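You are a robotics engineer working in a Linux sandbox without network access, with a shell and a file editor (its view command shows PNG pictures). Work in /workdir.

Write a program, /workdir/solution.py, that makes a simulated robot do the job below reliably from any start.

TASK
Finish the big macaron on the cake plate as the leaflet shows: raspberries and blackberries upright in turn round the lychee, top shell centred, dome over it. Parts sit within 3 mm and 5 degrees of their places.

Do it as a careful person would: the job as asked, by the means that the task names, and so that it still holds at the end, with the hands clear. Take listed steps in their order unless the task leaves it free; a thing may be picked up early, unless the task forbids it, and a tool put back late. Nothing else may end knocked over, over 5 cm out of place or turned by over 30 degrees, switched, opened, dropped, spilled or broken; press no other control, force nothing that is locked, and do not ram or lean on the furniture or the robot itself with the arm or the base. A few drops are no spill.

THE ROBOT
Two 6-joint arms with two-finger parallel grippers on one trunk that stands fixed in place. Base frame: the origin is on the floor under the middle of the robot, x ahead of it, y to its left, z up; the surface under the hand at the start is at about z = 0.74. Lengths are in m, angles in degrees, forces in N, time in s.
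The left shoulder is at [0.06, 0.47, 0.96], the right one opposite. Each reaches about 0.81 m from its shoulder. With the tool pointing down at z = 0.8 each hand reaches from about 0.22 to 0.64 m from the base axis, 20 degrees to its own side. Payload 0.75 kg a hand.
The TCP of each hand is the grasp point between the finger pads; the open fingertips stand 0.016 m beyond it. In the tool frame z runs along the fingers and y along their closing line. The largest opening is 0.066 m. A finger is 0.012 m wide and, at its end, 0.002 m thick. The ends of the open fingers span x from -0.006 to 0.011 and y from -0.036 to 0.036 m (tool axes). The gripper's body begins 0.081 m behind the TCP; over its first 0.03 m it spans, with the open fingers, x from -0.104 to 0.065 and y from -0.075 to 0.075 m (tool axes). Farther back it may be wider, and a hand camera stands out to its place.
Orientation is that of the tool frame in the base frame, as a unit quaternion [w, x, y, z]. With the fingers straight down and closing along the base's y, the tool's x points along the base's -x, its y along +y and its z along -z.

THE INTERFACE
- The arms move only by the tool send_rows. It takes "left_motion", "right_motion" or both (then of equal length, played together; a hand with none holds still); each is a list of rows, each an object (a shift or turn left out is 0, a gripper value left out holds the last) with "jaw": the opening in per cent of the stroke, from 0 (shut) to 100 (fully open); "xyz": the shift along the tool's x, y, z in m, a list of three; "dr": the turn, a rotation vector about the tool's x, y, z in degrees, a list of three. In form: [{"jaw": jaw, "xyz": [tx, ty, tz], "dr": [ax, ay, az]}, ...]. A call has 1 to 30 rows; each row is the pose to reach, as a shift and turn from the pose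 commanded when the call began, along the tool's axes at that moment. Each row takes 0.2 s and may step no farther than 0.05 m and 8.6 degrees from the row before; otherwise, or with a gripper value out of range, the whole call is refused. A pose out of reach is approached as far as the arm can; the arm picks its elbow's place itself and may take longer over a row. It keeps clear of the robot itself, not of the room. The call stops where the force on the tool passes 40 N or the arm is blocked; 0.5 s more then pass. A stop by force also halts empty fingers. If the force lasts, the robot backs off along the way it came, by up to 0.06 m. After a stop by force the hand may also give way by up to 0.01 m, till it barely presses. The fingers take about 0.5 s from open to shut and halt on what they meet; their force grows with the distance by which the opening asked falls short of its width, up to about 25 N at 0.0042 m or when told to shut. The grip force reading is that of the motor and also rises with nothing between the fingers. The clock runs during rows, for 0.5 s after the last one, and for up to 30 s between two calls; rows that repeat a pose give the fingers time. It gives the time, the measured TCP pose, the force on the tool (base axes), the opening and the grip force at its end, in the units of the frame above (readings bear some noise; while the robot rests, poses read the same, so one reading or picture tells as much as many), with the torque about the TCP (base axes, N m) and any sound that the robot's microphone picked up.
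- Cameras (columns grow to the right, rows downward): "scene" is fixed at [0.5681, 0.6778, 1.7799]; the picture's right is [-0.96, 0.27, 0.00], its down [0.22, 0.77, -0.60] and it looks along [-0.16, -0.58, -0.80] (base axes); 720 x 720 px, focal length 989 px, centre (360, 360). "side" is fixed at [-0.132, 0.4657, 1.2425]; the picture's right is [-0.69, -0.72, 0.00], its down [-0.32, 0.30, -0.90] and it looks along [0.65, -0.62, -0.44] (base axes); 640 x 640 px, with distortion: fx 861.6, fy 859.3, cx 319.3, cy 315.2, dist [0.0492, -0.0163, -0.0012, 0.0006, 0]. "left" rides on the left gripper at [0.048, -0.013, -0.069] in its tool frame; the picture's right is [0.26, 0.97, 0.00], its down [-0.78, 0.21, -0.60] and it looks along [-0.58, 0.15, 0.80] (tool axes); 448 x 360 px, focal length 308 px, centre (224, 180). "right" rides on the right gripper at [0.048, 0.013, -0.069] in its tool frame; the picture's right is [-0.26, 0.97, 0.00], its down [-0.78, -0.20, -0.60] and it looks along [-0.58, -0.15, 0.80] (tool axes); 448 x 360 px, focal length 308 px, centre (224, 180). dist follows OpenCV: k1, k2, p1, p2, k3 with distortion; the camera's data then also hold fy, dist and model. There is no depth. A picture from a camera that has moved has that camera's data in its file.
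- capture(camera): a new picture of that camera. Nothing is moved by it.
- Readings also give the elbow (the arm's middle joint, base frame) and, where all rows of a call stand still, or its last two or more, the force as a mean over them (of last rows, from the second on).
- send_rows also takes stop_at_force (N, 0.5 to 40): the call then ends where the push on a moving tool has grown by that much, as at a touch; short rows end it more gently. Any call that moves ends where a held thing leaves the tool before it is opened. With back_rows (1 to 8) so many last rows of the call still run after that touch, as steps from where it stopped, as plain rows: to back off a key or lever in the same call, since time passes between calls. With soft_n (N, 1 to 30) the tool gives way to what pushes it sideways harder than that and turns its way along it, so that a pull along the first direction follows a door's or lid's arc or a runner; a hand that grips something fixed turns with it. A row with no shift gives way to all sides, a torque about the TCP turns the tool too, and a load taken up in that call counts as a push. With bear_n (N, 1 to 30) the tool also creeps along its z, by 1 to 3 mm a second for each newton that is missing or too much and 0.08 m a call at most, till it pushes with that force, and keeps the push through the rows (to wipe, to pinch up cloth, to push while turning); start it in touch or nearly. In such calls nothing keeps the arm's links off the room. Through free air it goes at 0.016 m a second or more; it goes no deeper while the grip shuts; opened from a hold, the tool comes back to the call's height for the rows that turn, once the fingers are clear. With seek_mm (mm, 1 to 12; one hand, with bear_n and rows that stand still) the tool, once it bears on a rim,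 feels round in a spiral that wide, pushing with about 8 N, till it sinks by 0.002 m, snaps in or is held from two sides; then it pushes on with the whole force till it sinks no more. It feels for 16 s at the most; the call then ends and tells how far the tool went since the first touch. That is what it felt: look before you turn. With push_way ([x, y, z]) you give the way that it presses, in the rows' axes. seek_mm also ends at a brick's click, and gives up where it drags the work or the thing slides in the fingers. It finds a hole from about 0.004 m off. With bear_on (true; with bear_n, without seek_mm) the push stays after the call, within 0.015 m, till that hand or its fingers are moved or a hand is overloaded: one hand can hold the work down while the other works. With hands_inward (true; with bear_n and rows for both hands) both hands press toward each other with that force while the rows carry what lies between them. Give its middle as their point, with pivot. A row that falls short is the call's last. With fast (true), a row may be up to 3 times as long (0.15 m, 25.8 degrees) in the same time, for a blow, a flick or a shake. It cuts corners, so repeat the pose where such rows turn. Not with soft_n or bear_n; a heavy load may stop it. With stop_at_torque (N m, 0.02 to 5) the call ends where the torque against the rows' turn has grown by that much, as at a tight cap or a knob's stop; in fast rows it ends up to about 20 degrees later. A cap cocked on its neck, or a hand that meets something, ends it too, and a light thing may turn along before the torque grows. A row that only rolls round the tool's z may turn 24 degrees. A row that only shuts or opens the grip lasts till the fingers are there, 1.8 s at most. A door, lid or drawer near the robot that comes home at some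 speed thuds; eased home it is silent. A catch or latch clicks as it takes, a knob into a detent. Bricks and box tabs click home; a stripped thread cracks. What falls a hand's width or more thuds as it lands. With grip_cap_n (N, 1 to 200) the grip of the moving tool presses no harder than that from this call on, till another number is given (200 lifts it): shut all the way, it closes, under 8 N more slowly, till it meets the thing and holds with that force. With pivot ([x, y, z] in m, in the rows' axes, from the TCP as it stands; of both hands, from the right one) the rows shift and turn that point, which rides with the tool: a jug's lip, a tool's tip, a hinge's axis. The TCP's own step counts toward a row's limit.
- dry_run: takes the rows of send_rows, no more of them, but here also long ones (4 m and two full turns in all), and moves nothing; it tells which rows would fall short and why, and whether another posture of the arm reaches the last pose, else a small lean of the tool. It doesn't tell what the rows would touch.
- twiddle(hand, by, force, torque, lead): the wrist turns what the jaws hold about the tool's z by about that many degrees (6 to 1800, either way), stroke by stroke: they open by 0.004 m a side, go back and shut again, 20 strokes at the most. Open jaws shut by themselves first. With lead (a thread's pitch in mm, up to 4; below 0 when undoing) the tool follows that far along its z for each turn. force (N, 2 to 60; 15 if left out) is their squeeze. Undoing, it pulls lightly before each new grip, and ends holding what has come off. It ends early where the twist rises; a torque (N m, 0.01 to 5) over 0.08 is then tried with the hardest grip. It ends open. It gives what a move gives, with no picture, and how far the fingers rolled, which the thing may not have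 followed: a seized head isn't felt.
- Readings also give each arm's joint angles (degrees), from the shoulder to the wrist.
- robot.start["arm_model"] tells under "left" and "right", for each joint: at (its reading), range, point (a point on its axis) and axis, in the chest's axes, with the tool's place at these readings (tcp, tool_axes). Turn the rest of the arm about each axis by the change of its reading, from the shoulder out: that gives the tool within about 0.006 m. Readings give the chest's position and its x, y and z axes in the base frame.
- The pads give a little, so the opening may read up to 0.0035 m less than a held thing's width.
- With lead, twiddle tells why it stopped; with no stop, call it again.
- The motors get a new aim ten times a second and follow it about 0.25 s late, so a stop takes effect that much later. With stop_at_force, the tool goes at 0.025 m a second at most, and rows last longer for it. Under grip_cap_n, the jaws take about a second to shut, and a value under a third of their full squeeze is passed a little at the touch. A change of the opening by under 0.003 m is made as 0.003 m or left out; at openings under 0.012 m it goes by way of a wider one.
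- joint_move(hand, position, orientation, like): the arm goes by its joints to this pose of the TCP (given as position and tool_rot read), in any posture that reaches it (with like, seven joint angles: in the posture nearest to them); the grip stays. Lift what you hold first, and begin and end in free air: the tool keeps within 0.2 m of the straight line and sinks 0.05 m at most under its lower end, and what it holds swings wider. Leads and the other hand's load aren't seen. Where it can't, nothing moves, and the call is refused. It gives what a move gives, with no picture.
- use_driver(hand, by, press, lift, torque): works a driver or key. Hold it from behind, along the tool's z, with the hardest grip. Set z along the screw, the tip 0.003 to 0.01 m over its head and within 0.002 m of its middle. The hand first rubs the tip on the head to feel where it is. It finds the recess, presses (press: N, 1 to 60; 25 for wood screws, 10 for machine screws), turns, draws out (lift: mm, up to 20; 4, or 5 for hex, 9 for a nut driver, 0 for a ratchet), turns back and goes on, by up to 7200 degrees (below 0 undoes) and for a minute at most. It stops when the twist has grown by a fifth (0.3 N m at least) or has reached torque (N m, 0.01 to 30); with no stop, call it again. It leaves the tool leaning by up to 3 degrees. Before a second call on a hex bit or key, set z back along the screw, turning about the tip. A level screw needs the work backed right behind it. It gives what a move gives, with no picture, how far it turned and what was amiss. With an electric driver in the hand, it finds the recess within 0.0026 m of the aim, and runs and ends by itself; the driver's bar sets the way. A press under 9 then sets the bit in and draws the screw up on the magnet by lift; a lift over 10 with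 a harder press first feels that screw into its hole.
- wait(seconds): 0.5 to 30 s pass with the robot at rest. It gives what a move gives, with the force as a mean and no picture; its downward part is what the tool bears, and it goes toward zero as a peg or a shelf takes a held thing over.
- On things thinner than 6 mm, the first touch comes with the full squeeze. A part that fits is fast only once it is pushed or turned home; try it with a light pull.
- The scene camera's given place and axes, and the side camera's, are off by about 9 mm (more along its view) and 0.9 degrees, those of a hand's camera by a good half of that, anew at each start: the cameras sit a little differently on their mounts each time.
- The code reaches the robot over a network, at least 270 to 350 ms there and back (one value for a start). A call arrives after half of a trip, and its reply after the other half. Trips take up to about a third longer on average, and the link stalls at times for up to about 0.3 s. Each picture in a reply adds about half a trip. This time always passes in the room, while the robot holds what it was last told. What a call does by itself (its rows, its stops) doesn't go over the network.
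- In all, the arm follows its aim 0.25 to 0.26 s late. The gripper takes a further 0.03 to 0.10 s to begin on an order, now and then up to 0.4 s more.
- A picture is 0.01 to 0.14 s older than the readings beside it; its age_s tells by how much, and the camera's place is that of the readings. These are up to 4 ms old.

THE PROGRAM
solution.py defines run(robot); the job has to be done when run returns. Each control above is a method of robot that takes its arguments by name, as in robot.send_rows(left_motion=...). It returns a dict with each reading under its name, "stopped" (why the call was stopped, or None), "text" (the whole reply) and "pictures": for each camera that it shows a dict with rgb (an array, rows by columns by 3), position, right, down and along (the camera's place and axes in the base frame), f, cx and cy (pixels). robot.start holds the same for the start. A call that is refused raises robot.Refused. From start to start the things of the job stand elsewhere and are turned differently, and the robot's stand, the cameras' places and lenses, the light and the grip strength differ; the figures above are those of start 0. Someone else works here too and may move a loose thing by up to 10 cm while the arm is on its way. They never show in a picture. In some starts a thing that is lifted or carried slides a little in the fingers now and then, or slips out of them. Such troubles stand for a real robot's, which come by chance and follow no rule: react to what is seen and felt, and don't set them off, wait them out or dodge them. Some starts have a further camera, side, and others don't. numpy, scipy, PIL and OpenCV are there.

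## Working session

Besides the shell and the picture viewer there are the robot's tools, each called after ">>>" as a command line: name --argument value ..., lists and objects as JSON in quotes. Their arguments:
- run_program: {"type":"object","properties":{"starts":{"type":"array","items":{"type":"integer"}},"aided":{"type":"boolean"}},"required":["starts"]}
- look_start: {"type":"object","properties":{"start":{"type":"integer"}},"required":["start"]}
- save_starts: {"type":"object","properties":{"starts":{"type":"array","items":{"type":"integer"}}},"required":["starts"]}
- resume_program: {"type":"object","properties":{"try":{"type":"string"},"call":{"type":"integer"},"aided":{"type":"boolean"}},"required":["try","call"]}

Start 0 reads:
time_s: 0.0
left_position: [0.3689, 0.1954, 1.0302]
left_tool_rot: [-0.005, 0.002, 1.0, 0.005]
left_contact_force: [0.0, -0.1, 0.7]
left_torque: [0.01, -0.03, 0.05]
left_grip_width: 0.0661
left_grip_force: 0.0
left_joint angles: [41.6, 11.2, 0.0, 81.3, 0.0, 88.4, 41.4]
left_elbow: [0.147, 0.3921, 1.243]
right_position: [0.3288, -0.1275, 1.0316]
right_tool_rot: [-0.004, -0.002, 1.0, -0.005]
right_contact_force: [-0.7, 0.2, 0.0]
right_torque: [-0.02, 0.0, -0.01]
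right_grip_width: 0.0661
right_grip_force: 0.1
right_joint angles: [51.9, 15.7, 0.0, 74.6, 0.0, 90.6, 51.6]
right_elbow: [0.145, -0.361, 1.233]
chest position: [0.0002, 0.0, 0.96]
chest axes: [[1.0, 0.0, 0.0], [0.0, 1.0, 0.0], [0.0, 0.0, 1.0]]
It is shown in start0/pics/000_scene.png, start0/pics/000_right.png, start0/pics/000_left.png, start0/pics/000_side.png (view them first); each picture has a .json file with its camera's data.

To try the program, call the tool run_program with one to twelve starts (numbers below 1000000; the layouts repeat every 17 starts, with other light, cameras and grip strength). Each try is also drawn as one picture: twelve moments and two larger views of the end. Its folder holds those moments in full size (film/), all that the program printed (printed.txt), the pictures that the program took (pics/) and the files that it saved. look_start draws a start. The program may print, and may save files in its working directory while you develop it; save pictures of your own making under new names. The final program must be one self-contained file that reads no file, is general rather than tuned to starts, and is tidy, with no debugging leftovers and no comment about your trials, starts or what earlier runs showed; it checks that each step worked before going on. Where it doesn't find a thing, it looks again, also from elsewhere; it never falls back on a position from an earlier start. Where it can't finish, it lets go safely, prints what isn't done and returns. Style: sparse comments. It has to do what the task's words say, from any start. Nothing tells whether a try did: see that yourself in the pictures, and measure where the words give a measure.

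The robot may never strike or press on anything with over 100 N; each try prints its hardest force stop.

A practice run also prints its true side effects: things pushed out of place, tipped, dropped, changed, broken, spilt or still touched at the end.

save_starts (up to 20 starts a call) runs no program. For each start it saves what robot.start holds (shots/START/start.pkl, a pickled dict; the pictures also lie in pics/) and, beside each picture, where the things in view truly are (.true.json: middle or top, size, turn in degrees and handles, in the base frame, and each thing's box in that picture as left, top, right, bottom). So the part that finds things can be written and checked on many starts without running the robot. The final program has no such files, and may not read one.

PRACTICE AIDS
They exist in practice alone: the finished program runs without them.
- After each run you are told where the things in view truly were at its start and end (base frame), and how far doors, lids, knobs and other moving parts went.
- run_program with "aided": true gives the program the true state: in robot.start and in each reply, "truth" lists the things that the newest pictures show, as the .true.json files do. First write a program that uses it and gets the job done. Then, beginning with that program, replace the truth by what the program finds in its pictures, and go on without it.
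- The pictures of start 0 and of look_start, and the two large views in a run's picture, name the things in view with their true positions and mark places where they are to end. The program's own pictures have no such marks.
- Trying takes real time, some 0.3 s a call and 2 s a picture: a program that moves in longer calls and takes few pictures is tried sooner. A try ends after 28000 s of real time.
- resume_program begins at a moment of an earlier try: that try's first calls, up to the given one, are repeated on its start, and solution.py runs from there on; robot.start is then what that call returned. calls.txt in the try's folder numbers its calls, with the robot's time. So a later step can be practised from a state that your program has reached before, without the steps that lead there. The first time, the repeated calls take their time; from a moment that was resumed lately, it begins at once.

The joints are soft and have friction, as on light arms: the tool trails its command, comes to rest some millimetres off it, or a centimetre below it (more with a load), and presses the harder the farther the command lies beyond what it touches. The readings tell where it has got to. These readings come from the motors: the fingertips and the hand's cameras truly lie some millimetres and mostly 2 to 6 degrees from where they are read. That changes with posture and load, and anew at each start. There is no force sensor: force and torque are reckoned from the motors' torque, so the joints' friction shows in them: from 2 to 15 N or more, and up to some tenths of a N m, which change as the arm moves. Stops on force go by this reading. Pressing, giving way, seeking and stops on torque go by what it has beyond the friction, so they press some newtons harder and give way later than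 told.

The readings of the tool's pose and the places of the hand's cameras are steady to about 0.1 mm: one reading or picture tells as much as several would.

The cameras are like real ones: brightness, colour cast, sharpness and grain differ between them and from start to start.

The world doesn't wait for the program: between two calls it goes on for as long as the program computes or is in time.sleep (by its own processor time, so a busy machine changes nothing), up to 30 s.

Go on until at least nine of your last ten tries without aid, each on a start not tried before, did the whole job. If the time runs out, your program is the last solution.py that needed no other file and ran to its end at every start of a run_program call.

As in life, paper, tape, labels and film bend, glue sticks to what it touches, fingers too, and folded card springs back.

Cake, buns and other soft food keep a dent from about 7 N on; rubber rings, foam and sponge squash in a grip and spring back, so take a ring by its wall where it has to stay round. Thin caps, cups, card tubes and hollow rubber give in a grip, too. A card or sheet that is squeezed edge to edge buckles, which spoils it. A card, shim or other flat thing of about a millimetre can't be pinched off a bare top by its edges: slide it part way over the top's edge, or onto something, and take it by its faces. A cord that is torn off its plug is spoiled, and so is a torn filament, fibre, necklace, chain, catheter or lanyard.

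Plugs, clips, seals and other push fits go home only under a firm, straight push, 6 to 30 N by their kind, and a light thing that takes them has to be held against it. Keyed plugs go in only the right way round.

```bash
cd /workdir; ls -laR . | head -50; for f in start0/pics/*.json; do echo $f; cat $f; echo; done; nproc; free -g
```

```text
.:
total 16
drwxr-xr-x  4 agent agent 4096 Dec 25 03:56 .
drwxr-xr-x 22 root  root  4096 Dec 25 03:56 ..
drwxr-xr-x  2 agent agent 4096 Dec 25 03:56 pics
drwxr-xr-x  3 agent agent 4096 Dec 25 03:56 start0

./pics:
total 8
drwxr-xr-x 2 agent agent 4096 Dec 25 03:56 .
drwxr-xr-x 4 agent agent 4096 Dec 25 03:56 ..

./start0:
total 12
drwxr-xr-x 3 agent agent 4096 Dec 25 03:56 .
drwxr-xr-x 4 agent agent 4096 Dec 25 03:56 ..
drwxr-xr-x 2 agent agent 4096 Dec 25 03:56 pics

./start0/pics:
total 1924
drwxr-xr-x 2 agent agent   4096 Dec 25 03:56 .
drwxr-xr-x 3 agent agent   4096 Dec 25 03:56 ..
-rw-r--r-- 1 agent agent    197 Jan  1  1970 000_left.json
-rw-r--r-- 1 agent agent 235146 Jan  1  1970 000_left.png
-rw-r--r-- 1 agent agent    201 Jan  1  1970 000_right.json
-rw-r--r-- 1 agent agent 240993 Jan  1  1970 000_right.png
-rw-r--r-- 1 agent agent    198 Jan  1  1970 000_scene.json
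-rw-r--r-- 1 agent agent 793293 Jan  1  1970 000_scene.png
-rw-r--r-- 1 agent agent    277 Jan  1  1970 000_side.json
-rw-r--r-- 1 agent agent 669041 Jan  1  1970 000_side.png
start0/pics/000_left.json
{"position": [0.3215, 0.1824, 1.1004], "right": [-0.2534, 0.9673, 0.0147], "down": [0.7837, 0.1964, 0.5892], "along": [0.567, 0.1608, -0.8079], "f": 308.2, "cx": 224.0, "cy": 180.0, "age_s": 0.042}
start0/pics/000_right.json
{"position": [0.2819, -0.1142, 1.1013], "right": [0.2517, 0.9677, -0.0119], "down": [0.7826, -0.1964, 0.5907], "along": [0.5693, -0.1581, -0.8068], "f": 308.2, "cx": 224.0, "cy": 180.0, "age_s": 0.045}
start0/pics/000_scene.json
{"position": [0.5681, 0.6778, 1.7799], "right": [-0.9627, 0.2704, 0.0], "down": [0.2159, 0.7686, -0.6022], "along": [-0.1628, -0.5797, -0.7984], "f": 989.1, "cx": 360.0, "cy": 360.0, "age_s": 0.041}
start0/pics/000_side.json
{"position": [-0.132, 0.4657, 1.2425], "right": [-0.6888, -0.725, 0.0], "down": [-0.3178, 0.3019, -0.8988], "along": [0.6516, -0.6191, -0.4383], "f": 861.6, "cx": 319.3, "cy": 315.2, "fy": 859.3, "dist": [0.0492, -0.0163, -0.0012, 0.0006, 0], "model": "radial", "age_s": 0.013}
2
               total        used        free      shared  buff/cache   available
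Mem:               3           0           3           0           0           3
Swap:              0           0           0
```

View /workdir/start0/pics/000_scene.png

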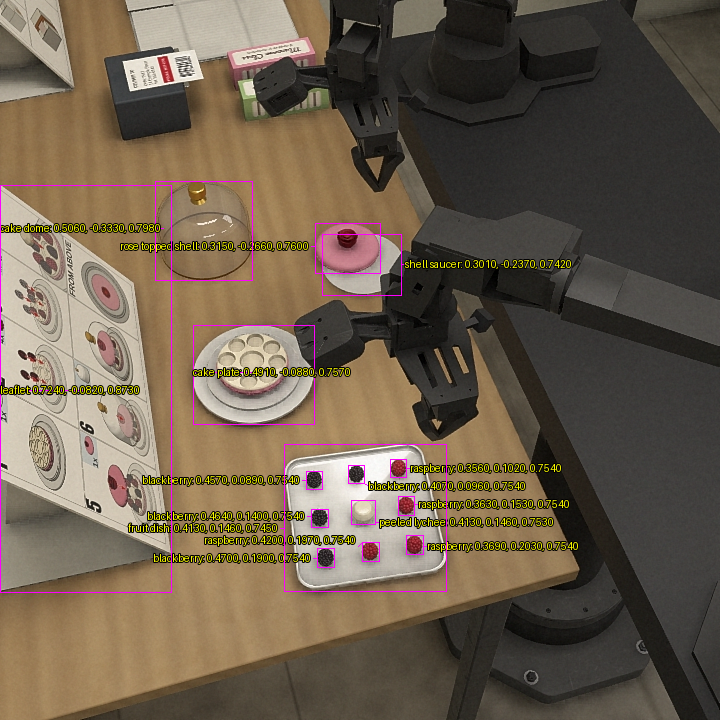

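View /workdir/start0/pics/000_right.png

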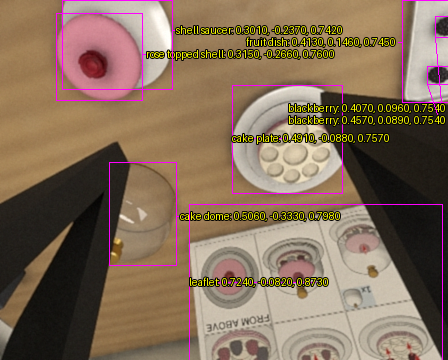

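View /workdir/start0/pics/000_left.png

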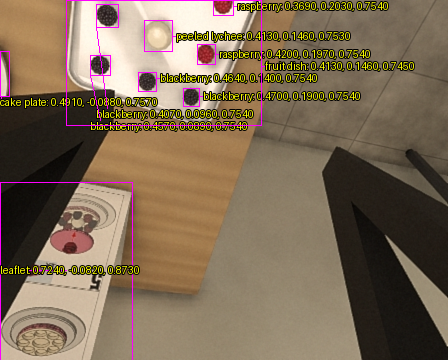

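View /workdir/start0/pics/000_side.png

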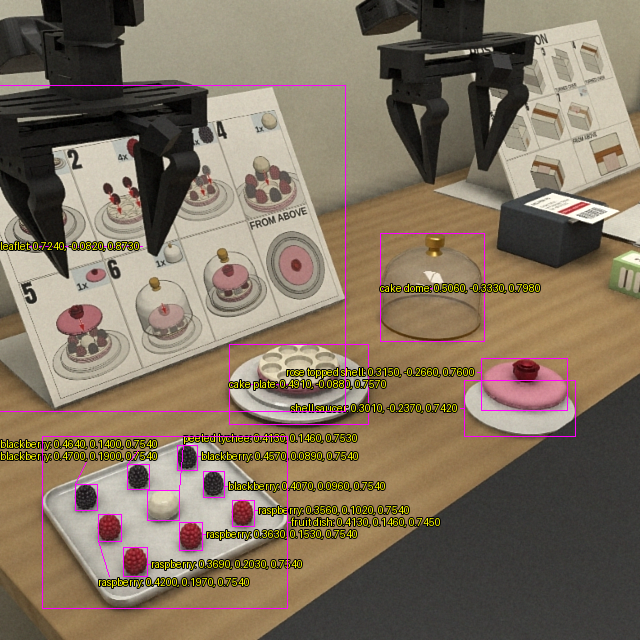

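>>> save_starts --starts '[0,1,2,3,4,5,6,7,8,9,10,11,12,13,14,15,16]'

```text
shots/0: start.pkl, pics/000_scene.true.json, pics/000_right.true.json, pics/000_left.true.json, pics/000_side.true.json
shots/1: start.pkl, pics/000_scene.true.json, pics/000_right.true.json, pics/000_left.true.json, pics/000_side.true.json
shots/2: start.pkl, pics/000_scene.true.json, pics/000_right.true.json, pics/000_left.true.json, pics/000_side.true.json
shots/3: start.pkl, pics/000_scene.true.json, pics/000_right.true.json, pics/000_left.true.json, pics/000_side.true.json
shots/4: start.pkl, pics/000_scene.true.json, pics/000_right.true.json, pics/000_left.true.json, pics/000_side.true.json
shots/5: start.pkl, pics/000_scene.true.json, pics/000_right.true.json, pics/000_left.true.json, pics/000_side.true.json
shots/6: start.pkl, pics/000_scene.true.json, pics/000_right.true.json, pics/000_left.true.json, pics/000_side.true.json
shots/7: start.pkl, pics/000_scene.true.json, pics/000_right.true.json, pics/000_left.true.json, pics/000_side.true.json
shots/8: start.pkl, pics/000_scene.true.json, pics/000_right.true.json, pics/000_left.true.json, pics/000_side.true.json
shots/9: start.pkl, pics/000_scene.true.json, pics/000_right.true.json, pics/000_left.true.json, pics/000_side.true.json
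shots/10: start.pkl, pics/000_scene.true.json, pics/000_right.true.json, pics/000_left.true.json, pics/000_side.true.json
shots/11: start.pkl, pics/000_scene.true.json, pics/000_right.true.json, pics/000_left.true.json, pics/000_side.true.json
shots/12: start.pkl, pics/000_scene.true.json, pics/000_right.true.json, pics/000_left.true.json, pics/000_side.true.json
shots/13: start.pkl, pics/000_scene.true.json, pics/000_right.true.json, pics/000_left.true.json, pics/000_side.true.json
shots/14: start.pkl, pics/000_scene.true.json, pics/000_right.true.json, pics/000_left.true.json, pics/000_side.true.json
shots/15: start.pkl, pics/000_scene.true.json, pics/000_right.true.json, pics/000_left.true.json, pics/000_side.true.json
shots/16: start.pkl, pics/000_scene.true.json, pics/000_right.true.json, pics/000_left.true.json, pics/000_side.true.json
```

```bash
cd /workdir; ls -la shots/0 shots/0/pics; cat shots/0/pics/000_scene.true.json; echo; cat shots/0/pics/000_side.true.json; python3 -c "
import pickle
d=pickle.load(open('shots/0/start.pkl','rb'))
for k,v in d.items():
    if k=='pictures':
        for c,p in v.items(): print(c,{a:(b if a!='rgb' else b.shape) for a,b in p.items()})
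    else: print(k,':',v)
"; python3 -V; pip list 2>/dev/null
```

```text
shots/0:
total 3684
drwxr-xr-x  3 agent agent    4096 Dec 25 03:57 .
drwxr-xr-x 19 agent agent    4096 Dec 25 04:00 ..
drwxr-xr-x  2 agent agent    4096 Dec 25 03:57 pics
-rw-r--r--  1 agent agent 3756841 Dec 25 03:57 start.pkl

shots/0/pics:
total 1940
drwxr-xr-x 2 agent agent   4096 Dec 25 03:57 .
drwxr-xr-x 3 agent agent   4096 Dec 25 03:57 ..
-rw-r--r-- 1 agent agent    197 Jan  1  1970 000_left.json
-rw-r--r-- 1 agent agent 228861 Jan  1  1970 000_left.png
-rw-r--r-- 1 agent agent   2429 Jan  1  1970 000_left.true.json
-rw-r--r-- 1 agent agent    201 Jan  1  1970 000_right.json
-rw-r--r-- 1 agent agent 236025 Jan  1  1970 000_right.png
-rw-r--r-- 1 agent agent   2386 Jan  1  1970 000_right.true.json
-rw-r--r-- 1 agent agent    198 Jan  1  1970 000_scene.json
-rw-r--r-- 1 agent agent 805270 Jan  1  1970 000_scene.png
-rw-r--r-- 1 agent agent   2600 Jan  1  1970 000_scene.true.json
-rw-r--r-- 1 agent agent    277 Jan  1  1970 000_side.json
-rw-r--r-- 1 agent agent 669093 Jan  1  1970 000_side.png
-rw-r--r-- 1 agent agent   2597 Jan  1  1970 000_side.true.json
{"time_s": 0.0, "things": [{"name": "cake plate", "centre": [0.491, -0.088, 0.757], "size": [0.156, 0.156, 0.035], "yaw": -110.0, "tilt": 0, "foot_top_z": [0.74, 0.775], "box": [193, 325, 314, 424]}, {"name": "raspberry", "centre": [0.369, 0.203, 0.754], "size": [0.019, 0.019, 0.021], "yaw": -97.0, "tilt": 0, "foot_top_z": [0.744, 0.765], "box": [406, 535, 423, 554]}, {"name": "blackberry", "centre": [0.407, 0.096, 0.754], "size": [0.019, 0.019, 0.021], "yaw": -47.0, "tilt": 0, "foot_top_z": [0.744, 0.765], "box": [348, 465, 364, 483]}, {"name": "raspberry", "centre": [0.363, 0.153, 0.754], "size": [0.019, 0.019, 0.021], "yaw": 3.0, "tilt":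 0, "foot_top_z": [0.744, 0.765], "box": [398, 496, 414, 515]}, {"name": "blackberry", "centre": [0.47, 0.19, 0.754], "size": [0.019, 0.019, 0.021], "yaw": 53.0, "tilt": 0, "foot_top_z": [0.744, 0.765], "box": [317, 548, 334, 567]}, {"name": "raspberry", "centre": [0.356, 0.102, 0.754], "size": [0.019, 0.019, 0.021], "yaw": 103.0, "tilt": 0, "foot_top_z": [0.744, 0.765], "box": [390, 459, 406, 477]}, {"name": "blackberry", "centre": [0.464, 0.14, 0.754], "size": [0.019, 0.019, 0.021], "yaw": 153.0, "tilt": 0, "foot_top_z": [0.744, 0.765], "box": [311, 509, 328, 527]}, {"name": "raspberry", "centre": [0.42, 0.197, 0.754], "size": [0.019, 0.019, 0.021], "yaw": -157.0, "tilt": 0, "foot_top_z": [0.744, 0.765], "box": [362, 542, 379, 561]}, {"name": "blackberry", "centre": [0.457, 0.089, 0.754], "size": [0.019, 0.019, 0.021], "yaw": -107.0, "tilt": 0, "foot_top_z": [0.744, 0.765], "box": [306, 471, 322, 489]}, {"name": "peeled lychee", "centre": [0.413, 0.146, 0.753], "size": [0.027, 0.027, 0.019], "yaw": -97.0, "tilt": 0, "foot_top_z": [0.744, 0.763], "box": [351, 500, 375, 524]}, {"name": "rose topped shell", "centre": [0.315, -0.266, 0.76], "size": [0.091, 0.091, 0.033], "yaw": 172.0, "tilt": 0, "foot_top_z": [0.744, 0.777], "box": [315, 223, 380, 273]}, {"name": "cake dome", "centre": [0.506, -0.333, 0.798], "size": [0.132, 0.132, 0.116], "yaw": 84.0, "tilt": 0, "foot_top_z": [0.74, 0.856], "box": [155, 181, 252, 280]}, {"name": "fruit dish", "centre": [0.413, 0.146, 0.745], "size": [0.17, 0.17, 0.011], "yaw": -97.0, "tilt": 0, "foot_top_z": [0.74, 0.751], "box": [284, 444, 446, 591]}, {"name": "shell saucer", "centre": [0.301, -0.237, 0.742], "size": [0.116, 0.116, 0.004], "yaw": -91.0, "tilt": 0, "foot_top_z": [0.74, 0.744], "box": [322, 234, 401, 295]}, {"name": "leaflet",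 "centre": [0.724, -0.082, 0.873], "size": [0.42, 0.193, 0.265], "yaw": -93.0, "tilt": 0, "foot_top_z": [0.74, 1.005], "box": [0, 185, 171, 592]}]}
{"time_s": 0.0, "things": [{"name": "cake plate", "centre": [0.491, -0.088, 0.757], "size": [0.156, 0.156, 0.035], "yaw": -110.0, "tilt": 0, "foot_top_z": [0.74, 0.775], "box": [229, 344, 368, 424]}, {"name": "raspberry", "centre": [0.369, 0.203, 0.754], "size": [0.019, 0.019, 0.021], "yaw": -97.0, "tilt": 0, "foot_top_z": [0.744, 0.765], "box": [123, 547, 147, 576]}, {"name": "blackberry", "centre": [0.407, 0.096, 0.754], "size": [0.019, 0.019, 0.021], "yaw": -47.0, "tilt": 0, "foot_top_z": [0.744, 0.765], "box": [203, 471, 224, 497]}, {"name": "raspberry", "centre": [0.363, 0.153, 0.754], "size": [0.019, 0.019, 0.021], "yaw": 3.0, "tilt": 0, "foot_top_z": [0.744, 0.765], "box": [179, 522, 202, 550]}, {"name": "blackberry", "centre": [0.47, 0.19, 0.754], "size": [0.019, 0.019, 0.021], "yaw": 53.0, "tilt": 0, "foot_top_z": [0.744, 0.765], "box": [75, 484, 97, 510]}, {"name": "raspberry", "centre": [0.356, 0.102, 0.754], "size": [0.019, 0.019, 0.021], "yaw": 103.0, "tilt": 0, "foot_top_z": [0.744, 0.765], "box": [232, 500, 254, 526]}, {"name": "blackberry", "centre": [0.464, 0.14, 0.754], "size": [0.019, 0.019, 0.021], "yaw": 153.0, "tilt": 0, "foot_top_z": [0.744, 0.765], "box": [127, 464, 149, 489]}, {"name": "raspberry", "centre": [0.42, 0.197, 0.754], "size": [0.019, 0.019, 0.021], "yaw": -157.0, "tilt": 0, "foot_top_z": [0.744, 0.765], "box": [98, 514, 121, 541]}, {"name": "blackberry", "centre": [0.457, 0.089, 0.754], "size": [0.019, 0.019, 0.021], "yaw": -107.0, "tilt": 0, "foot_top_z": [0.744, 0.765], "box": [177, 445, 197, 470]}, {"name": "peeled lychee", "centre": [0.413, 0.146, 0.753], "size": [0.027, 0.027, 0.019],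 "yaw": -97.0, "tilt": 0, "foot_top_z": [0.744, 0.763], "box": [147, 490, 179, 520]}, {"name": "rose topped shell", "centre": [0.315, -0.266, 0.76], "size": [0.091, 0.091, 0.033], "yaw": 172.0, "tilt": 0, "foot_top_z": [0.744, 0.777], "box": [481, 358, 567, 410]}, {"name": "cake dome", "centre": [0.506, -0.333, 0.798], "size": [0.132, 0.132, 0.116], "yaw": 84.0, "tilt": 0, "foot_top_z": [0.74, 0.856], "box": [380, 233, 484, 341]}, {"name": "fruit dish", "centre": [0.413, 0.146, 0.745], "size": [0.17, 0.17, 0.011], "yaw": -97.0, "tilt": 0, "foot_top_z": [0.74, 0.751], "box": [42, 436, 287, 608]}, {"name": "shell saucer", "centre": [0.301, -0.237, 0.742], "size": [0.116, 0.116, 0.004], "yaw": -91.0, "tilt": 0, "foot_top_z": [0.74, 0.744], "box": [464, 380, 575, 436]}, {"name": "leaflet", "centre": [0.724, -0.082, 0.873], "size": [0.42, 0.193, 0.265], "yaw": -93.0, "tilt": 0, "foot_top_z": [0.74, 1.005], "box": [-11, 85, 345, 411]}]}stopped : None
text : time_s: 0.0
left_position: [0.3689, 0.1954, 1.0302]
left_tool_rot: [-0.005, 0.002, 1.0, 0.005]
left_contact_force: [0.0, -0.1, 0.7]
left_torque: [0.01, -0.03, 0.05]
left_grip_width: 0.0661
left_grip_force: 0.0
left_joint angles: [41.6, 11.2, 0.0, 81.3, 0.0, 88.4, 41.4]
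left_elbow: [0.147, 0.3921, 1.243]
right_position: [0.3288, -0.1275, 1.0316]
right_tool_rot: [-0.004, -0.002, 1.0, -0.005]
right_contact_force: [-0.7, 0.2, 0.0]
right_torque: [-0.02, 0.0, -0.01]
right_grip_width: 0.0661
right_grip_force: 0.1
right_joint angles: [51.9, 15.7, 0.0, 74.6, 0.0, 90.6, 51.6]
right_elbow: [0.145, -0.361, 1.233]
chest position: [0.0002, 0.0, 0.96]
chest axes: [[1.0, 0.0, 0.0], [0.0, 1.0, 0.0], [0.0, 0.0, 1.0]]
time_s : 0.0
left_position : [0.3689, 0.1954, 1.0302]
left_tool_rot : [-0.005, 0.002, 1.0, 0.005]
left_contact_force : [0.0, -0.1, 0.7]
left_torque : [0.01, -0.03, 0.05]
left_grip_width : 0.0661
left_grip_force : 0.0
left_joint angles : [41.6, 11.2, 0.0, 81.3, 0.0, 88.4, 41.4]
left_elbow : [0.147, 0.3921, 1.243]
right_position : [0.3288, -0.1275, 1.0316]
right_tool_rot : [-0.004, -0.002, 1.0, -0.005]
right_contact_force : [-0.7, 0.2, 0.0]
right_torque : [-0.02, 0.0, -0.01]
right_grip_width : 0.0661
right_grip_force : 0.1
right_joint angles : [51.9, 15.7, 0.0, 74.6, 0.0, 90.6, 51.6]
right_elbow : [0.145, -0.361, 1.233]
chest position : [0.0002, 0.0, 0.96]
chest axes : [[1.0, 0.0, 0.0], [0.0, 1.0, 0.0], [0.0, 0.0, 1.0]]
scene {'position': array([0.5681, 0.6778, 1.7799]), 'right': array([-0.9627,  0.2704,  0.    ]), 'down': array([ 0.2159,  0.7686, -0.6022]), 'along': array([-0.1628, -0.5797, -0.7984]), 'f': 989.1, 'cx': 360.0, 'cy': 360.0, 'age_s': 0.041, 'rgb': (720, 720, 3)}
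right {'position': array([ 0.2819, -0.1142,  1.1013]), 'right': array([ 0.2517,  0.9677, -0.0119]), 'down': array([ 0.7826, -0.1964,  0.5907]), 'along': array([ 0.5693, -0.1581, -0.8068]), 'f': 308.2, 'cx': 224.0, 'cy': 180.0, 'age_s': 0.045, 'rgb': (360, 448, 3)}
left {'position': array([0.3215, 0.1824, 1.1004]), 'right': array([-0.2534,  0.9673,  0.0147]), 'down': array([0.7837, 0.1964, 0.5892]), 'along': array([ 0.567 ,  0.1608, -0.8079]), 'f': 308.2, 'cx': 224.0, 'cy': 180.0, 'age_s': 0.042, 'rgb': (360, 448, 3)}
side {'position': array([-0.132 ,  0.4657,  1.2425]), 'right': array([-0.6888, -0.725 ,  0.    ]), 'down': array([-0.3178,  0.3019, -0.8988]), 'along': array([ 0.6516, -0.6191, -0.4383]), 'f': 861.6, 'cx': 319.3, 'cy': 315.2, 'fy': 859.3, 'dist': array([ 0.0492, -0.0163, -0.0012,  0.0006,  0.    ]), 'model': 'radial', 'age_s': 0.013, 'rgb': (640, 640, 3)}
arm_model : {'left': {'at': [41.64, 11.21, 0.0, 81.26, 0.01, 88.45, 41.42], 'range': [[-175.0, 175.0], [-104.0, 70.0], [0.0, 0.0], [2.0, 178.0], [-175.0, 175.0], [-105.0, 126.0], [-175.0, 175.0]], 'point': [[0.06, 0.47, -0.048], [0.06, 0.47, 0.0], [0.06, 0.47, 0.0], [0.1472, 0.3924, 0.2827], [0.2966, 0.2597, 0.2741], [0.3712, 0.1933, 0.2698], [0.37, 0.1944, 0.1651]], 'axis': [[0.0, 0.0, -1.0], [0.6644, 0.7474, 0.0], [0.0, 0.0, 0.0], [0.6644, 0.7474, 0.0], [-0.7467, 0.6638, 0.043], [0.6644, 0.7474, -0.0002], [0.0121, -0.0105, 0.9999]], 'slides': [False, False, False, False, False, False, False], 'tcp': [0.3689, 0.1954, 0.0701], 'tool_axes': [[-0.9999, 0.0029, 0.0113], [0.003, 0.9999, 0.0104], [-0.0113, 0.0104, -0.9999]]}, 'right': {'at': [51.87, 15.67, 0.0, 74.59, 0.04, 90.59, 51.59], 'range': [[-175.0, 175.0], [-104.0, 70.0], [0.0, 0.0], [2.0, 178.0], [-175.0, 175.0], [-105.0, 126.0], [-175.0, 175.0]], 'point':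 [[0.06, -0.47, -0.048], [0.06, -0.47, 0.0], [0.06, -0.47, 0.0], [0.1454, -0.3612, 0.2728], [0.2689, -0.2038, 0.2719], [0.3306, -0.1252, 0.2714], [0.3296, -0.1263, 0.1667]], 'axis': [[0.0, 0.0, 1.0], [-0.7866, 0.6174, 0.0], [0.0, 0.0, 0.0], [-0.7866, 0.6174, 0.0], [0.6174, 0.7866, -0.0045], [-0.7866, 0.6174, 0.0007], [-0.0097, -0.0111, -0.9999]], 'slides': [False, False, False, False, False, False, False], 'tcp': [0.3288, -0.1274, 0.0717], 'tool_axes': [[-1.0, -0.004, 0.0089], [-0.0041, 0.9999, -0.0111], [-0.0089, -0.0111, -0.9999]]}}
Python 3.13.15
```

```bash
cd /workdir; python3 -c "
import numpy, scipy, cv2, PIL; print(numpy.__version__, scipy.__version__, cv2.__version__, PIL.__version__)
try:
    import matplotlib; print('mpl')
except Exception as e: print(e)
"; which gcc g++ cc; 
cat > /tmp/a.py <<'E'
import json,pickle,numpy as np,cv2,glob
ims=[]
for s in range(17):
    d=pickle.load(open(f'shots/{s}/start.pkl','rb'))
    T={}
    for f in glob.glob(f'shots/{s}/pics/*.true.json'):
        for t in json.load(open(f))['things']:
            T[(t['name'],tuple(t['centre']))]=t
    print('---',s,list(d['pictures']),d['left_position'],d['right_position'],d['chest position'],d['chest axes'][0], d['pictures']['scene']['position'], d['pictures']['scene']['f'], d['pictures']['left']['f'])
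    for (n,c),t in sorted(T.items()):
        if 'berry' in n: continue
        print('   ',n,c,t['size'],t['yaw'],t['tilt'],t['foot_top_z'])
    print('    berries',[(n[0],c[0],c[1]) for (n,c) in T if 'berry' in n])
    ims.append(d['pictures']['scene']['rgb'])
for k in range(3):
    g=ims[k*6:k*6+6]
    while len(g)<6:g.append(np.zeros_like(g[0]))
    im=np.vstack([np.hstack(g[:3]),np.hstack(g[3:])])
    cv2.imwrite(f'/tmp/sc{k}.png',cv2.resize(im,None,fx=.85,fy=.85,interpolation=cv2.INTER_AREA)[:,:,::-1])
E
python3 /tmp/a.py
```

```text
2.3.5 1.16.1 4.12.0 12.3.0
No module named 'matplotlib'
--- 0 ['scene', 'right', 'left', 'side'] [0.3689, 0.1954, 1.0302] [0.3288, -0.1275, 1.0316] [0.0002, 0.0, 0.96] [1.0, 0.0, 0.0] [0.5681 0.6778 1.7799] 989.1 308.2
    cake dome (0.506, -0.333, 0.798) [0.132, 0.132, 0.116] 84.0 0 [0.74, 0.856]
    cake plate (0.491, -0.088, 0.757) [0.156, 0.156, 0.035] -110.0 0 [0.74, 0.775]
    fruit dish (0.413, 0.146, 0.745) [0.17, 0.17, 0.011] -97.0 0 [0.74, 0.751]
    leaflet (0.724, -0.082, 0.873) [0.42, 0.193, 0.265] -93.0 0 [0.74, 1.005]
    peeled lychee (0.413, 0.146, 0.753) [0.027, 0.027, 0.019] -97.0 0 [0.744, 0.763]
    rose topped shell (0.315, -0.266, 0.76) [0.091, 0.091, 0.033] 172.0 0 [0.744, 0.777]
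    shell saucer (0.301, -0.237, 0.742) [0.116, 0.116, 0.004] -91.0 0 [0.74, 0.744]
    berries [('r', 0.369, 0.203), ('b', 0.407, 0.096), ('r', 0.363, 0.153), ('b', 0.47, 0.19), ('r', 0.356, 0.102), ('b', 0.464, 0.14), ('r', 0.42, 0.197), ('b', 0.457, 0.089)]
--- 1 ['scene', 'right', 'left', 'side'] [0.3881, 0.3013, 1.0785] [0.349, -0.0494, 0.994] [-0.0001, 0.0001, 0.9597] [1.0, 0.0004, 0.0] [0.7717 0.5739 1.3891] 761.8 308.2
    cake dome (0.534, -0.301, 0.798) [0.132, 0.132, 0.116] 50.0 0 [0.74, 0.856]
    cake plate (0.452, -0.041, 0.757) [0.156, 0.156, 0.035] -90.0 0 [0.74, 0.775]
    fruit dish (0.453, 0.157, 0.745) [0.17, 0.17, 0.011] -89.0 0 [0.74, 0.751]
    peeled lychee (0.453, 0.157, 0.753) [0.027, 0.027, 0.019] -89.0 0 [0.744, 0.763]
    rose topped shell (0.287, -0.062, 0.757) [0.091, 0.091, 0.033] -119.0 0 [0.74, 0.773]
    shell saucer (0.32, -0.245, 0.742) [0.116, 0.116, 0.004] -90.0 0 [0.74, 0.744]
    berries [('r', 0.401, 0.208), ('b', 0.453, 0.106), ('r', 0.402, 0.157), ('b', 0.503, 0.209), ('r', 0.402, 0.106), ('b', 0.504, 0.158), ('r', 0.452, 0.208), ('b', 0.504, 0.107)]
--- 2 ['scene', 'right', 'left', 'side'] [0.3602, 0.2109, 1.0148] [0.3312, -0.1213, 1.0206] [-0.0, 0.0, 0.9599] [1.0, 0.0, 0.0] [-0.1308  0.285   1.4577] 887.0 308.2
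    cake dome (0.691, -0.363, 0.798) [0.132, 0.132, 0.116] -52.0 0 [0.74, 0.856]
    cake plate (0.406, -0.114, 0.757) [0.156, 0.156, 0.035] 44.0 0 [0.74, 0.775]
    fruit dish (0.478, 0.117, 0.745) [0.17, 0.17, 0.011] -93.0 0 [0.74, 0.751]
    peeled lychee (0.478, 0.117, 0.753) [0.027, 0.027, 0.019] -93.0 0 [0.744, 0.763]
    rose topped shell (0.436, -0.397, 0.759) [0.091, 0.091, 0.033] 104.0 4 [0.739, 0.78]
    shell saucer (0.461, -0.325, 0.742) [0.116, 0.116, 0.004] -103.0 0 [0.74, 0.744]
    berries [('r', 0.429, 0.171), ('b', 0.475, 0.066), ('r', 0.427, 0.12), ('b', 0.531, 0.165), ('r', 0.424, 0.069), ('b', 0.529, 0.114), ('r', 0.48, 0.168), ('b', 0.526, 0.063)]
--- 3 ['scene', 'right', 'left', 'side'] [0.3842, 0.1612, 0.9824] [0.3122, -0.1651, 1.048] [0.0001, -0.0, 0.96] [1.0, 0.0004, 0.0] [-0.0732  0.3087  1.5298] 797.1 308.2
    cake dome (0.404, -0.417, 0.798) [0.132, 0.132, 0.116] -118.0 0 [0.74, 0.856]
    cake plate (0.246, -0.101, 0.757) [0.156, 0.156, 0.035] 180.0 0 [0.74, 0.775]
    fruit dish (0.435, 0.065, 0.745) [0.17, 0.17, 0.011] -91.0 0 [0.74, 0.751]
    leaflet (0.647, -0.176, 0.873) [0.42, 0.193, 0.265] -89.0 0 [0.74, 1.005]
    peeled lychee (0.435, 0.065, 0.753) [0.027, 0.027, 0.019] -91.0 0 [0.744, 0.763]
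    rose topped shell (0.436, -0.195, 0.757) [0.091, 0.091, 0.033] 150.0 0 [0.74, 0.773]
    shell saucer (0.27, -0.295, 0.742) [0.116, 0.116, 0.004] -90.0 0 [0.74, 0.744]
    berries [('r', 0.385, 0.117), ('b', 0.434, 0.014), ('r', 0.384, 0.066), ('b', 0.486, 0.115), ('r', 0.383, 0.015), ('b', 0.486, 0.064), ('r', 0.436, 0.116), ('b', 0.485, 0.013)]
--- 4 ['scene', 'right', 'left', 'side'] [0.3453, 0.2843, 1.0811] [0.3522, 0.002, 0.9549] [-0.0, -0.0001, 0.9602] [1.0, 0.0, 0.0] [-0.0366  0.1431  2.0428] 989.1 308.2
    cake dome (0.492, -0.268, 0.798) [0.132, 0.132, 0.116] -146.0 0 [0.74, 0.856]
    cake plate (0.373, 0.001, 0.757) [0.156, 0.156, 0.035] -82.0 0 [0.74, 0.775]
    fruit dish (0.367, 0.214, 0.745) [0.17, 0.17, 0.011] -86.0 0 [0.74, 0.751]
    leaflet (0.727, -0.136, 0.873) [0.42, 0.193, 0.265] -91.0 0 [0.74, 1.005]
    peeled lychee (0.367, 0.214, 0.753) [0.027, 0.027, 0.019] -86.0 0 [0.744, 0.763]
    rose topped shell (0.31, -0.206, 0.76) [0.091, 0.091, 0.033] 0.0 0 [0.744, 0.777]
    shell saucer (0.323, -0.25, 0.742) [0.116, 0.116, 0.004] -95.0 0 [0.74, 0.744]
    berries [('r', 0.312, 0.261), ('b', 0.371, 0.164), ('r', 0.316, 0.211), ('b', 0.414, 0.269), ('r', 0.32, 0.16), ('b', 0.418, 0.218), ('r', 0.363, 0.265), ('b', 0.422, 0.168)]
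--- 5 ['scene', 'right', 'left', 'side'] [0.2714, 0.0985, 1.0725] [0.3679, -0.1968, 1.0404] [0.0001, 0.0001, 0.96] [1.0, 0.0004, 0.0] [ 0.0979 -0.7904  1.3831] 918.6 308.2
    cake dome (0.499, -0.374, 0.798) [0.132, 0.132, 0.116] -82.0 0 [0.74, 0.856]
    cake plate (0.352, -0.167, 0.757) [0.156, 0.156, 0.035] 155.0 0 [0.74, 0.775]
    fruit dish (0.472, 0.073, 0.745) [0.17, 0.17, 0.011] -94.0 0 [0.74, 0.751]
    leaflet (0.696, -0.252, 0.873) [0.42, 0.193, 0.265] -87.0 0 [0.74, 1.005]
    peeled lychee (0.472, 0.073, 0.753) [0.027, 0.027, 0.019] -94.0 0 [0.744, 0.763]
    rose topped shell (0.341, -0.407, 0.76) [0.091, 0.091, 0.033] -100.0 0 [0.744, 0.777]
    shell saucer (0.314, -0.384, 0.742) [0.116, 0.116, 0.004] -82.0 0 [0.74, 0.744]
    berries [('r', 0.425, 0.128), ('b', 0.469, 0.023), ('r', 0.421, 0.077), ('b', 0.526, 0.121), ('r', 0.418, 0.026), ('b', 0.523, 0.07), ('r', 0.476, 0.124), ('b', 0.52, 0.019)]
--- 6 ['scene', 'right', 'left', 'side'] [0.3096, 0.1702, 1.0763] [0.3365, -0.1051, 1.0483] [0.0001, 0.0001, 0.9601] [1.0, 0.0004, 0.0] [0.2745 0.386  1.5894] 882.0 308.2
    cake dome (0.587, -0.368, 0.798) [0.132, 0.132, 0.116] 69.0 0 [0.74, 0.856]
    cake plate (0.554, -0.093, 0.757) [0.156, 0.156, 0.035] 128.0 0 [0.74, 0.775]
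    fruit dish (0.515, 0.165, 0.745) [0.17, 0.17, 0.011] -94.0 0 [0.74, 0.751]
    peeled lychee (0.515, 0.165, 0.753) [0.027, 0.027, 0.019] -94.0 0 [0.744, 0.763]
    rose topped shell (0.332, -0.272, 0.76) [0.091, 0.091, 0.033] 152.0 4 [0.739, 0.78]
    shell saucer (0.339, -0.204, 0.742) [0.116, 0.116, 0.004] -86.0 0 [0.74, 0.744]
    berries [('r', 0.468, 0.219), ('b', 0.512, 0.114), ('r', 0.464, 0.168), ('b', 0.57, 0.212), ('r', 0.461, 0.117), ('b', 0.566, 0.161), ('r', 0.519, 0.215), ('b', 0.563, 0.11)]
--- 7 ['scene', 'right', 'left', 'side'] [0.3893, 0.1478, 0.9803] [0.3315, -0.1211, 1.0489] [0.0002, -0.0, 0.96] [1.0, 0.0, 0.0] [0.0906 0.2706 1.5366] 894.0 308.2
    cake dome (0.478, -0.36, 0.798) [0.132, 0.132, 0.116] 101.0 0 [0.74, 0.856]
    cake plate (0.417, -0.141, 0.757) [0.156, 0.156, 0.035] -103.0 0 [0.74, 0.775]
    fruit dish (0.44, 0.064, 0.745) [0.17, 0.17, 0.011] -87.0 0 [0.74, 0.751]
    leaflet (0.71, -0.118, 0.873) [0.42, 0.193, 0.265] -87.0 0 [0.74, 1.005]
    peeled lychee (0.44, 0.064, 0.753) [0.027, 0.027, 0.019] -87.0 0 [0.744, 0.763]
    rose topped shell (0.293, -0.35, 0.76) [0.091, 0.091, 0.033] -78.0 0 [0.744, 0.777]
    shell saucer (0.312, -0.352, 0.742) [0.116, 0.116, 0.004] -104.0 0 [0.74, 0.744]
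    berries [('r', 0.386, 0.112), ('b', 0.443, 0.013), ('r', 0.389, 0.062), ('b', 0.488, 0.118), ('r', 0.392, 0.011), ('b', 0.491, 0.067), ('r', 0.437, 0.115), ('b', 0.493, 0.016)]
--- 8 ['scene', 'right', 'left', 'side'] [0.3289, 0.1272, 1.0267] [0.3179, -0.1535, 1.0228] [0.0001, -0.0, 0.96] [1.0, 0.0, 0.0] [ 0.1664 -0.6537  1.4553] 828.3 308.2
    cake dome (0.5, -0.355, 0.798) [0.132, 0.132, 0.116] -102.0 0 [0.74, 0.856]
    cake plate (0.469, -0.158, 0.757) [0.156, 0.156, 0.035] 90.0 0 [0.74, 0.775]
    fruit dish (0.474, 0.04, 0.745) [0.17, 0.17, 0.011] -99.0 0 [0.74, 0.751]
    peeled lychee (0.474, 0.04, 0.753) [0.027, 0.027, 0.019] -99.0 0 [0.744, 0.763]
    rose topped shell (0.286, -0.337, 0.76) [0.091, 0.091, 0.033] -114.0 0 [0.744, 0.777]
    shell saucer (0.308, -0.346, 0.742) [0.116, 0.116, 0.004] -87.0 0 [0.74, 0.744]
    berries [('r', 0.431, 0.098), ('b', 0.466, -0.011), ('r', 0.423, 0.047), ('b', 0.532, 0.083), ('r', 0.416, -0.003), ('b', 0.524, 0.032), ('r', 0.481, 0.09), ('b', 0.517, -0.018)]
--- 9 ['scene', 'right', 'left', 'side'] [0.425, 0.3348, 0.9907] [0.3513, -0.0271, 0.9551] [0.0001, 0.0001, 0.96] [1.0, 0.0, 0.0] [1.0000e-04 3.8170e-01 1.5641e+00] 775.7 308.2
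    cake dome (0.494, -0.317, 0.798) [0.132, 0.132, 0.116] 11.0 0 [0.74, 0.856]
    cake plate (0.372, -0.016, 0.757) [0.156, 0.156, 0.035] -4.0 0 [0.74, 0.775]
    fruit dish (0.421, 0.181, 0.745) [0.17, 0.17, 0.011] -99.0 0 [0.74, 0.751]
    leaflet (0.729, -0.137, 0.873) [0.42, 0.193, 0.265] -81.0 0 [0.74, 1.005]
    peeled lychee (0.421, 0.181, 0.753) [0.027, 0.027, 0.019] -99.0 0 [0.744, 0.763]
    rose topped shell (0.351, -0.26, 0.759) [0.091, 0.091, 0.033] 96.0 3 [0.739, 0.778]
    shell saucer (0.315, -0.177, 0.742) [0.116, 0.116, 0.004] -84.0 0 [0.74, 0.744]
    berries [('r', 0.379, 0.24), ('b', 0.413, 0.131), ('r', 0.371, 0.19), ('b', 0.48, 0.223), ('r', 0.363, 0.139), ('b', 0.472, 0.173), ('r', 0.429, 0.232), ('b', 0.463, 0.123)]
--- 10 ['scene', 'right', 'left', 'side'] [0.327, 0.133, 1.0276] [0.2763, -0.0821, 1.0421] [-0.0002, 0.0001, 0.9602] [1.0, 0.0004, 0.0] [0.0227 0.2728 1.5725] 812.7 308.2
    cake dome (0.541, -0.339, 0.798) [0.132, 0.132, 0.116] 98.0 0 [0.74, 0.856]
    cake plate (0.412, -0.122, 0.757) [0.156, 0.156, 0.035] 10.0 0 [0.74, 0.775]
    fruit dish (0.385, 0.101, 0.745) [0.17, 0.17, 0.011] -93.0 0 [0.74, 0.751]
    peeled lychee (0.385, 0.101, 0.753) [0.027, 0.027, 0.019] -93.0 0 [0.744, 0.763]
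    rose topped shell (0.347, -0.348, 0.76) [0.091, 0.091, 0.033] 71.0 0 [0.744, 0.777]
    shell saucer (0.37, -0.307, 0.742) [0.116, 0.116, 0.004] -115.0 0 [0.74, 0.744]
    berries [('r', 0.336, 0.154), ('b', 0.382, 0.05), ('r', 0.334, 0.103), ('b', 0.438, 0.149), ('r', 0.331, 0.052), ('b', 0.436, 0.098), ('r', 0.387, 0.152), ('b', 0.433, 0.047)]
--- 11 ['scene', 'right', 'left', 'side'] [0.3099, 0.1693, 1.0684] [0.2706, -0.0998, 1.0619] [0.0, 0.0, 0.96] [1.0, 0.0, 0.0] [0.2314 0.6094 1.8478] 989.1 308.2
    cake dome (0.568, -0.314, 0.798) [0.132, 0.132, 0.116] -74.0 0 [0.74, 0.856]
    cake plate (0.418, -0.11, 0.757) [0.156, 0.156, 0.035] -112.0 0 [0.74, 0.775]
    fruit dish (0.424, 0.116, 0.745) [0.17, 0.17, 0.011] -95.0 0 [0.74, 0.751]
    peeled lychee (0.424, 0.116, 0.753) [0.027, 0.027, 0.019] -95.0 0 [0.744, 0.763]
    rose topped shell (0.374, -0.419, 0.759) [0.091, 0.091, 0.033] 131.0 3 [0.739, 0.779]
    shell saucer (0.355, -0.338, 0.742) [0.116, 0.116, 0.004] -73.0 0 [0.74, 0.744]
    berries [('r', 0.378, 0.172), ('b', 0.42, 0.066), ('r', 0.373, 0.121), ('b', 0.48, 0.163), ('r', 0.369, 0.07), ('b', 0.475, 0.112), ('r', 0.429, 0.167), ('b', 0.47, 0.061)]
--- 12 ['scene', 'right', 'left', 'side'] [0.3707, 0.2485, 1.0174] [0.3489, -0.044, 0.9553] [-0.0001, 0.0001, 0.9601] [1.0, 0.0, 0.0] [0.3472 0.8705 1.6772] 989.1 308.2
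    cake dome (0.574, -0.253, 0.798) [0.132, 0.132, 0.116] -7.0 0 [0.74, 0.856]
    cake plate (0.49, -0.023, 0.757) [0.156, 0.156, 0.035] 89.0 0 [0.74, 0.775]
    fruit dish (0.53, 0.216, 0.745) [0.17, 0.17, 0.011] -85.0 0 [0.74, 0.751]
    peeled lychee (0.53, 0.216, 0.753) [0.027, 0.027, 0.019] -85.0 0 [0.744, 0.763]
    rose topped shell (0.653, -0.058, 0.757) [0.091, 0.091, 0.033] -178.0 0 [0.74, 0.773]
    shell saucer (0.42, -0.195, 0.742) [0.116, 0.116, 0.004] -90.0 0 [0.74, 0.744]
    berries [('r', 0.474, 0.262), ('b', 0.535, 0.165), ('r', 0.479, 0.211), ('b', 0.576, 0.271), ('r', 0.484, 0.16), ('b', 0.581, 0.22), ('r', 0.525, 0.266), ('b', 0.585, 0.169)]
--- 13 ['scene', 'right', 'left', 'side'] [0.3777, 0.261, 1.003] [0.3274, -0.1312, 1.0498] [0.0001, -0.0001, 0.9602] [1.0, 0.0004, 0.0] [ 0.6387 -0.5116  1.6094] 783.0 308.2
    cake dome (0.638, -0.278, 0.798) [0.132, 0.132, 0.116] -157.0 0 [0.74, 0.856]
    cake plate (0.45, -0.06, 0.757) [0.156, 0.156, 0.035] -90.0 0 [0.74, 0.775]
    fruit dish (0.498, 0.129, 0.745) [0.17, 0.17, 0.011] -86.0 0 [0.74, 0.751]
    peeled lychee (0.498, 0.129, 0.753) [0.027, 0.027, 0.019] -86.0 0 [0.744, 0.763]
    rose topped shell (0.405, -0.253, 0.76) [0.091, 0.091, 0.033] -107.0 0 [0.744, 0.777]
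    shell saucer (0.376, -0.248, 0.742) [0.116, 0.116, 0.004] -93.0 0 [0.74, 0.744]
    berries [('r', 0.444, 0.177), ('b', 0.501, 0.079), ('r', 0.447, 0.126), ('b', 0.546, 0.184), ('r', 0.45, 0.075), ('b', 0.549, 0.133), ('r', 0.495, 0.18), ('b', 0.552, 0.082)]
--- 14 ['scene', 'right', 'left', 'side'] [0.3379, 0.3593, 1.0679] [0.287, -0.0217, 1.0496] [-0.0001, -0.0001, 0.9599] [1.0, 0.0004, 0.0] [0.0094 0.974  1.5193] 989.1 308.2
    cake dome (0.566, -0.26, 0.798) [0.132, 0.132, 0.116] -1.0 0 [0.74, 0.856]
    cake plate (0.416, 0.042, 0.757) [0.156, 0.156, 0.035] -29.0 0 [0.74, 0.775]
    fruit dish (0.454, 0.265, 0.745) [0.17, 0.17, 0.011] -97.0 0 [0.74, 0.751]
    peeled lychee (0.454, 0.265, 0.753) [0.027, 0.027, 0.019] -97.0 0 [0.744, 0.763]
    rose topped shell (0.388, -0.235, 0.759) [0.091, 0.091, 0.033] 178.0 4 [0.74, 0.779]
    shell saucer (0.393, -0.162, 0.742) [0.116, 0.116, 0.004] -113.0 0 [0.74, 0.744]
    berries [('r', 0.41, 0.322), ('b', 0.448, 0.214), ('r', 0.404, 0.272), ('b', 0.511, 0.309), ('r', 0.397, 0.221), ('b', 0.505, 0.258), ('r', 0.461, 0.316), ('b', 0.498, 0.208)]
--- 15 ['scene', 'right', 'left', 'side'] [0.379, 0.1739, 0.9963] [0.3166, -0.1563, 1.0532] [-0.0001, -0.0002, 0.9599] [1.0, 0.0, 0.0] [ 0.1362 -0.773   1.448 ] 865.8 308.2
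    cake dome (0.544, -0.363, 0.798) [0.132, 0.132, 0.116] 112.0 0 [0.74, 0.856]
    cake plate (0.549, -0.144, 0.757) [0.156, 0.156, 0.035] 156.0 0 [0.74, 0.775]
    fruit dish (0.413, 0.101, 0.745) [0.17, 0.17, 0.011] -104.0 0 [0.74, 0.751]
    peeled lychee (0.413, 0.101, 0.753) [0.027, 0.027, 0.019] -104.0 0 [0.744, 0.763]
    rose topped shell (0.37, -0.437, 0.757) [0.091, 0.091, 0.033] -154.0 0 [0.74, 0.773]
    shell saucer (0.37, -0.295, 0.742) [0.116, 0.116, 0.004] -90.0 0 [0.74, 0.744]
    berries [('r', 0.376, 0.163), ('b', 0.4, 0.052), ('r', 0.363, 0.114), ('b', 0.475, 0.138), ('r', 0.351, 0.064), ('b', 0.462, 0.089), ('r', 0.425, 0.151), ('b', 0.45, 0.039)]
--- 16 ['scene', 'right', 'left', 'side'] [0.3589, 0.2137, 1.0424] [0.3344, -0.1106, 0.9924] [0.0, -0.0, 0.9599] [1.0, 0.0, 0.0] [ 0.5319 -0.7318  1.3701] 883.7 308.2
    cake dome (0.409, -0.331, 0.798) [0.132, 0.132, 0.116] -175.0 0 [0.74, 0.856]
    cake plate (0.496, -0.071, 0.757) [0.156, 0.156, 0.035] 105.0 0 [0.74, 0.775]
    fruit dish (0.407, 0.15, 0.745) [0.17, 0.17, 0.011] -78.0 0 [0.74, 0.751]
    leaflet (0.752, -0.049, 0.873) [0.42, 0.193, 0.265] -82.0 0 [0.74, 1.005]
    peeled lychee (0.407, 0.15, 0.753) [0.027, 0.027, 0.019] -78.0 0 [0.744, 0.763]
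    rose topped shell (0.278, -0.093, 0.76) [0.091, 0.091, 0.033] -2.0 4 [0.739, 0.78]
    shell saucer (0.319, -0.152, 0.742) [0.116, 0.116, 0.004] -93.0 0 [0.74, 0.744]
    berries [('r', 0.347, 0.189), ('b', 0.417, 0.1), ('r', 0.357, 0.14), ('b', 0.447, 0.21), ('r', 0.367, 0.09), ('b', 0.457, 0.16), ('r', 0.397, 0.2), ('b', 0.467, 0.11)]which: no gcc in (/usr/local/sbin:/usr/local/bin:/usr/sbin:/usr/bin:/sbin:/bin)
which: no g++ in (/usr/local/sbin:/usr/local/bin:/usr/sbin:/usr/bin:/sbin:/bin)
which: no cc in (/usr/local/sbin:/usr/local/bin:/usr/sbin:/usr/bin:/sbin:/bin)
```

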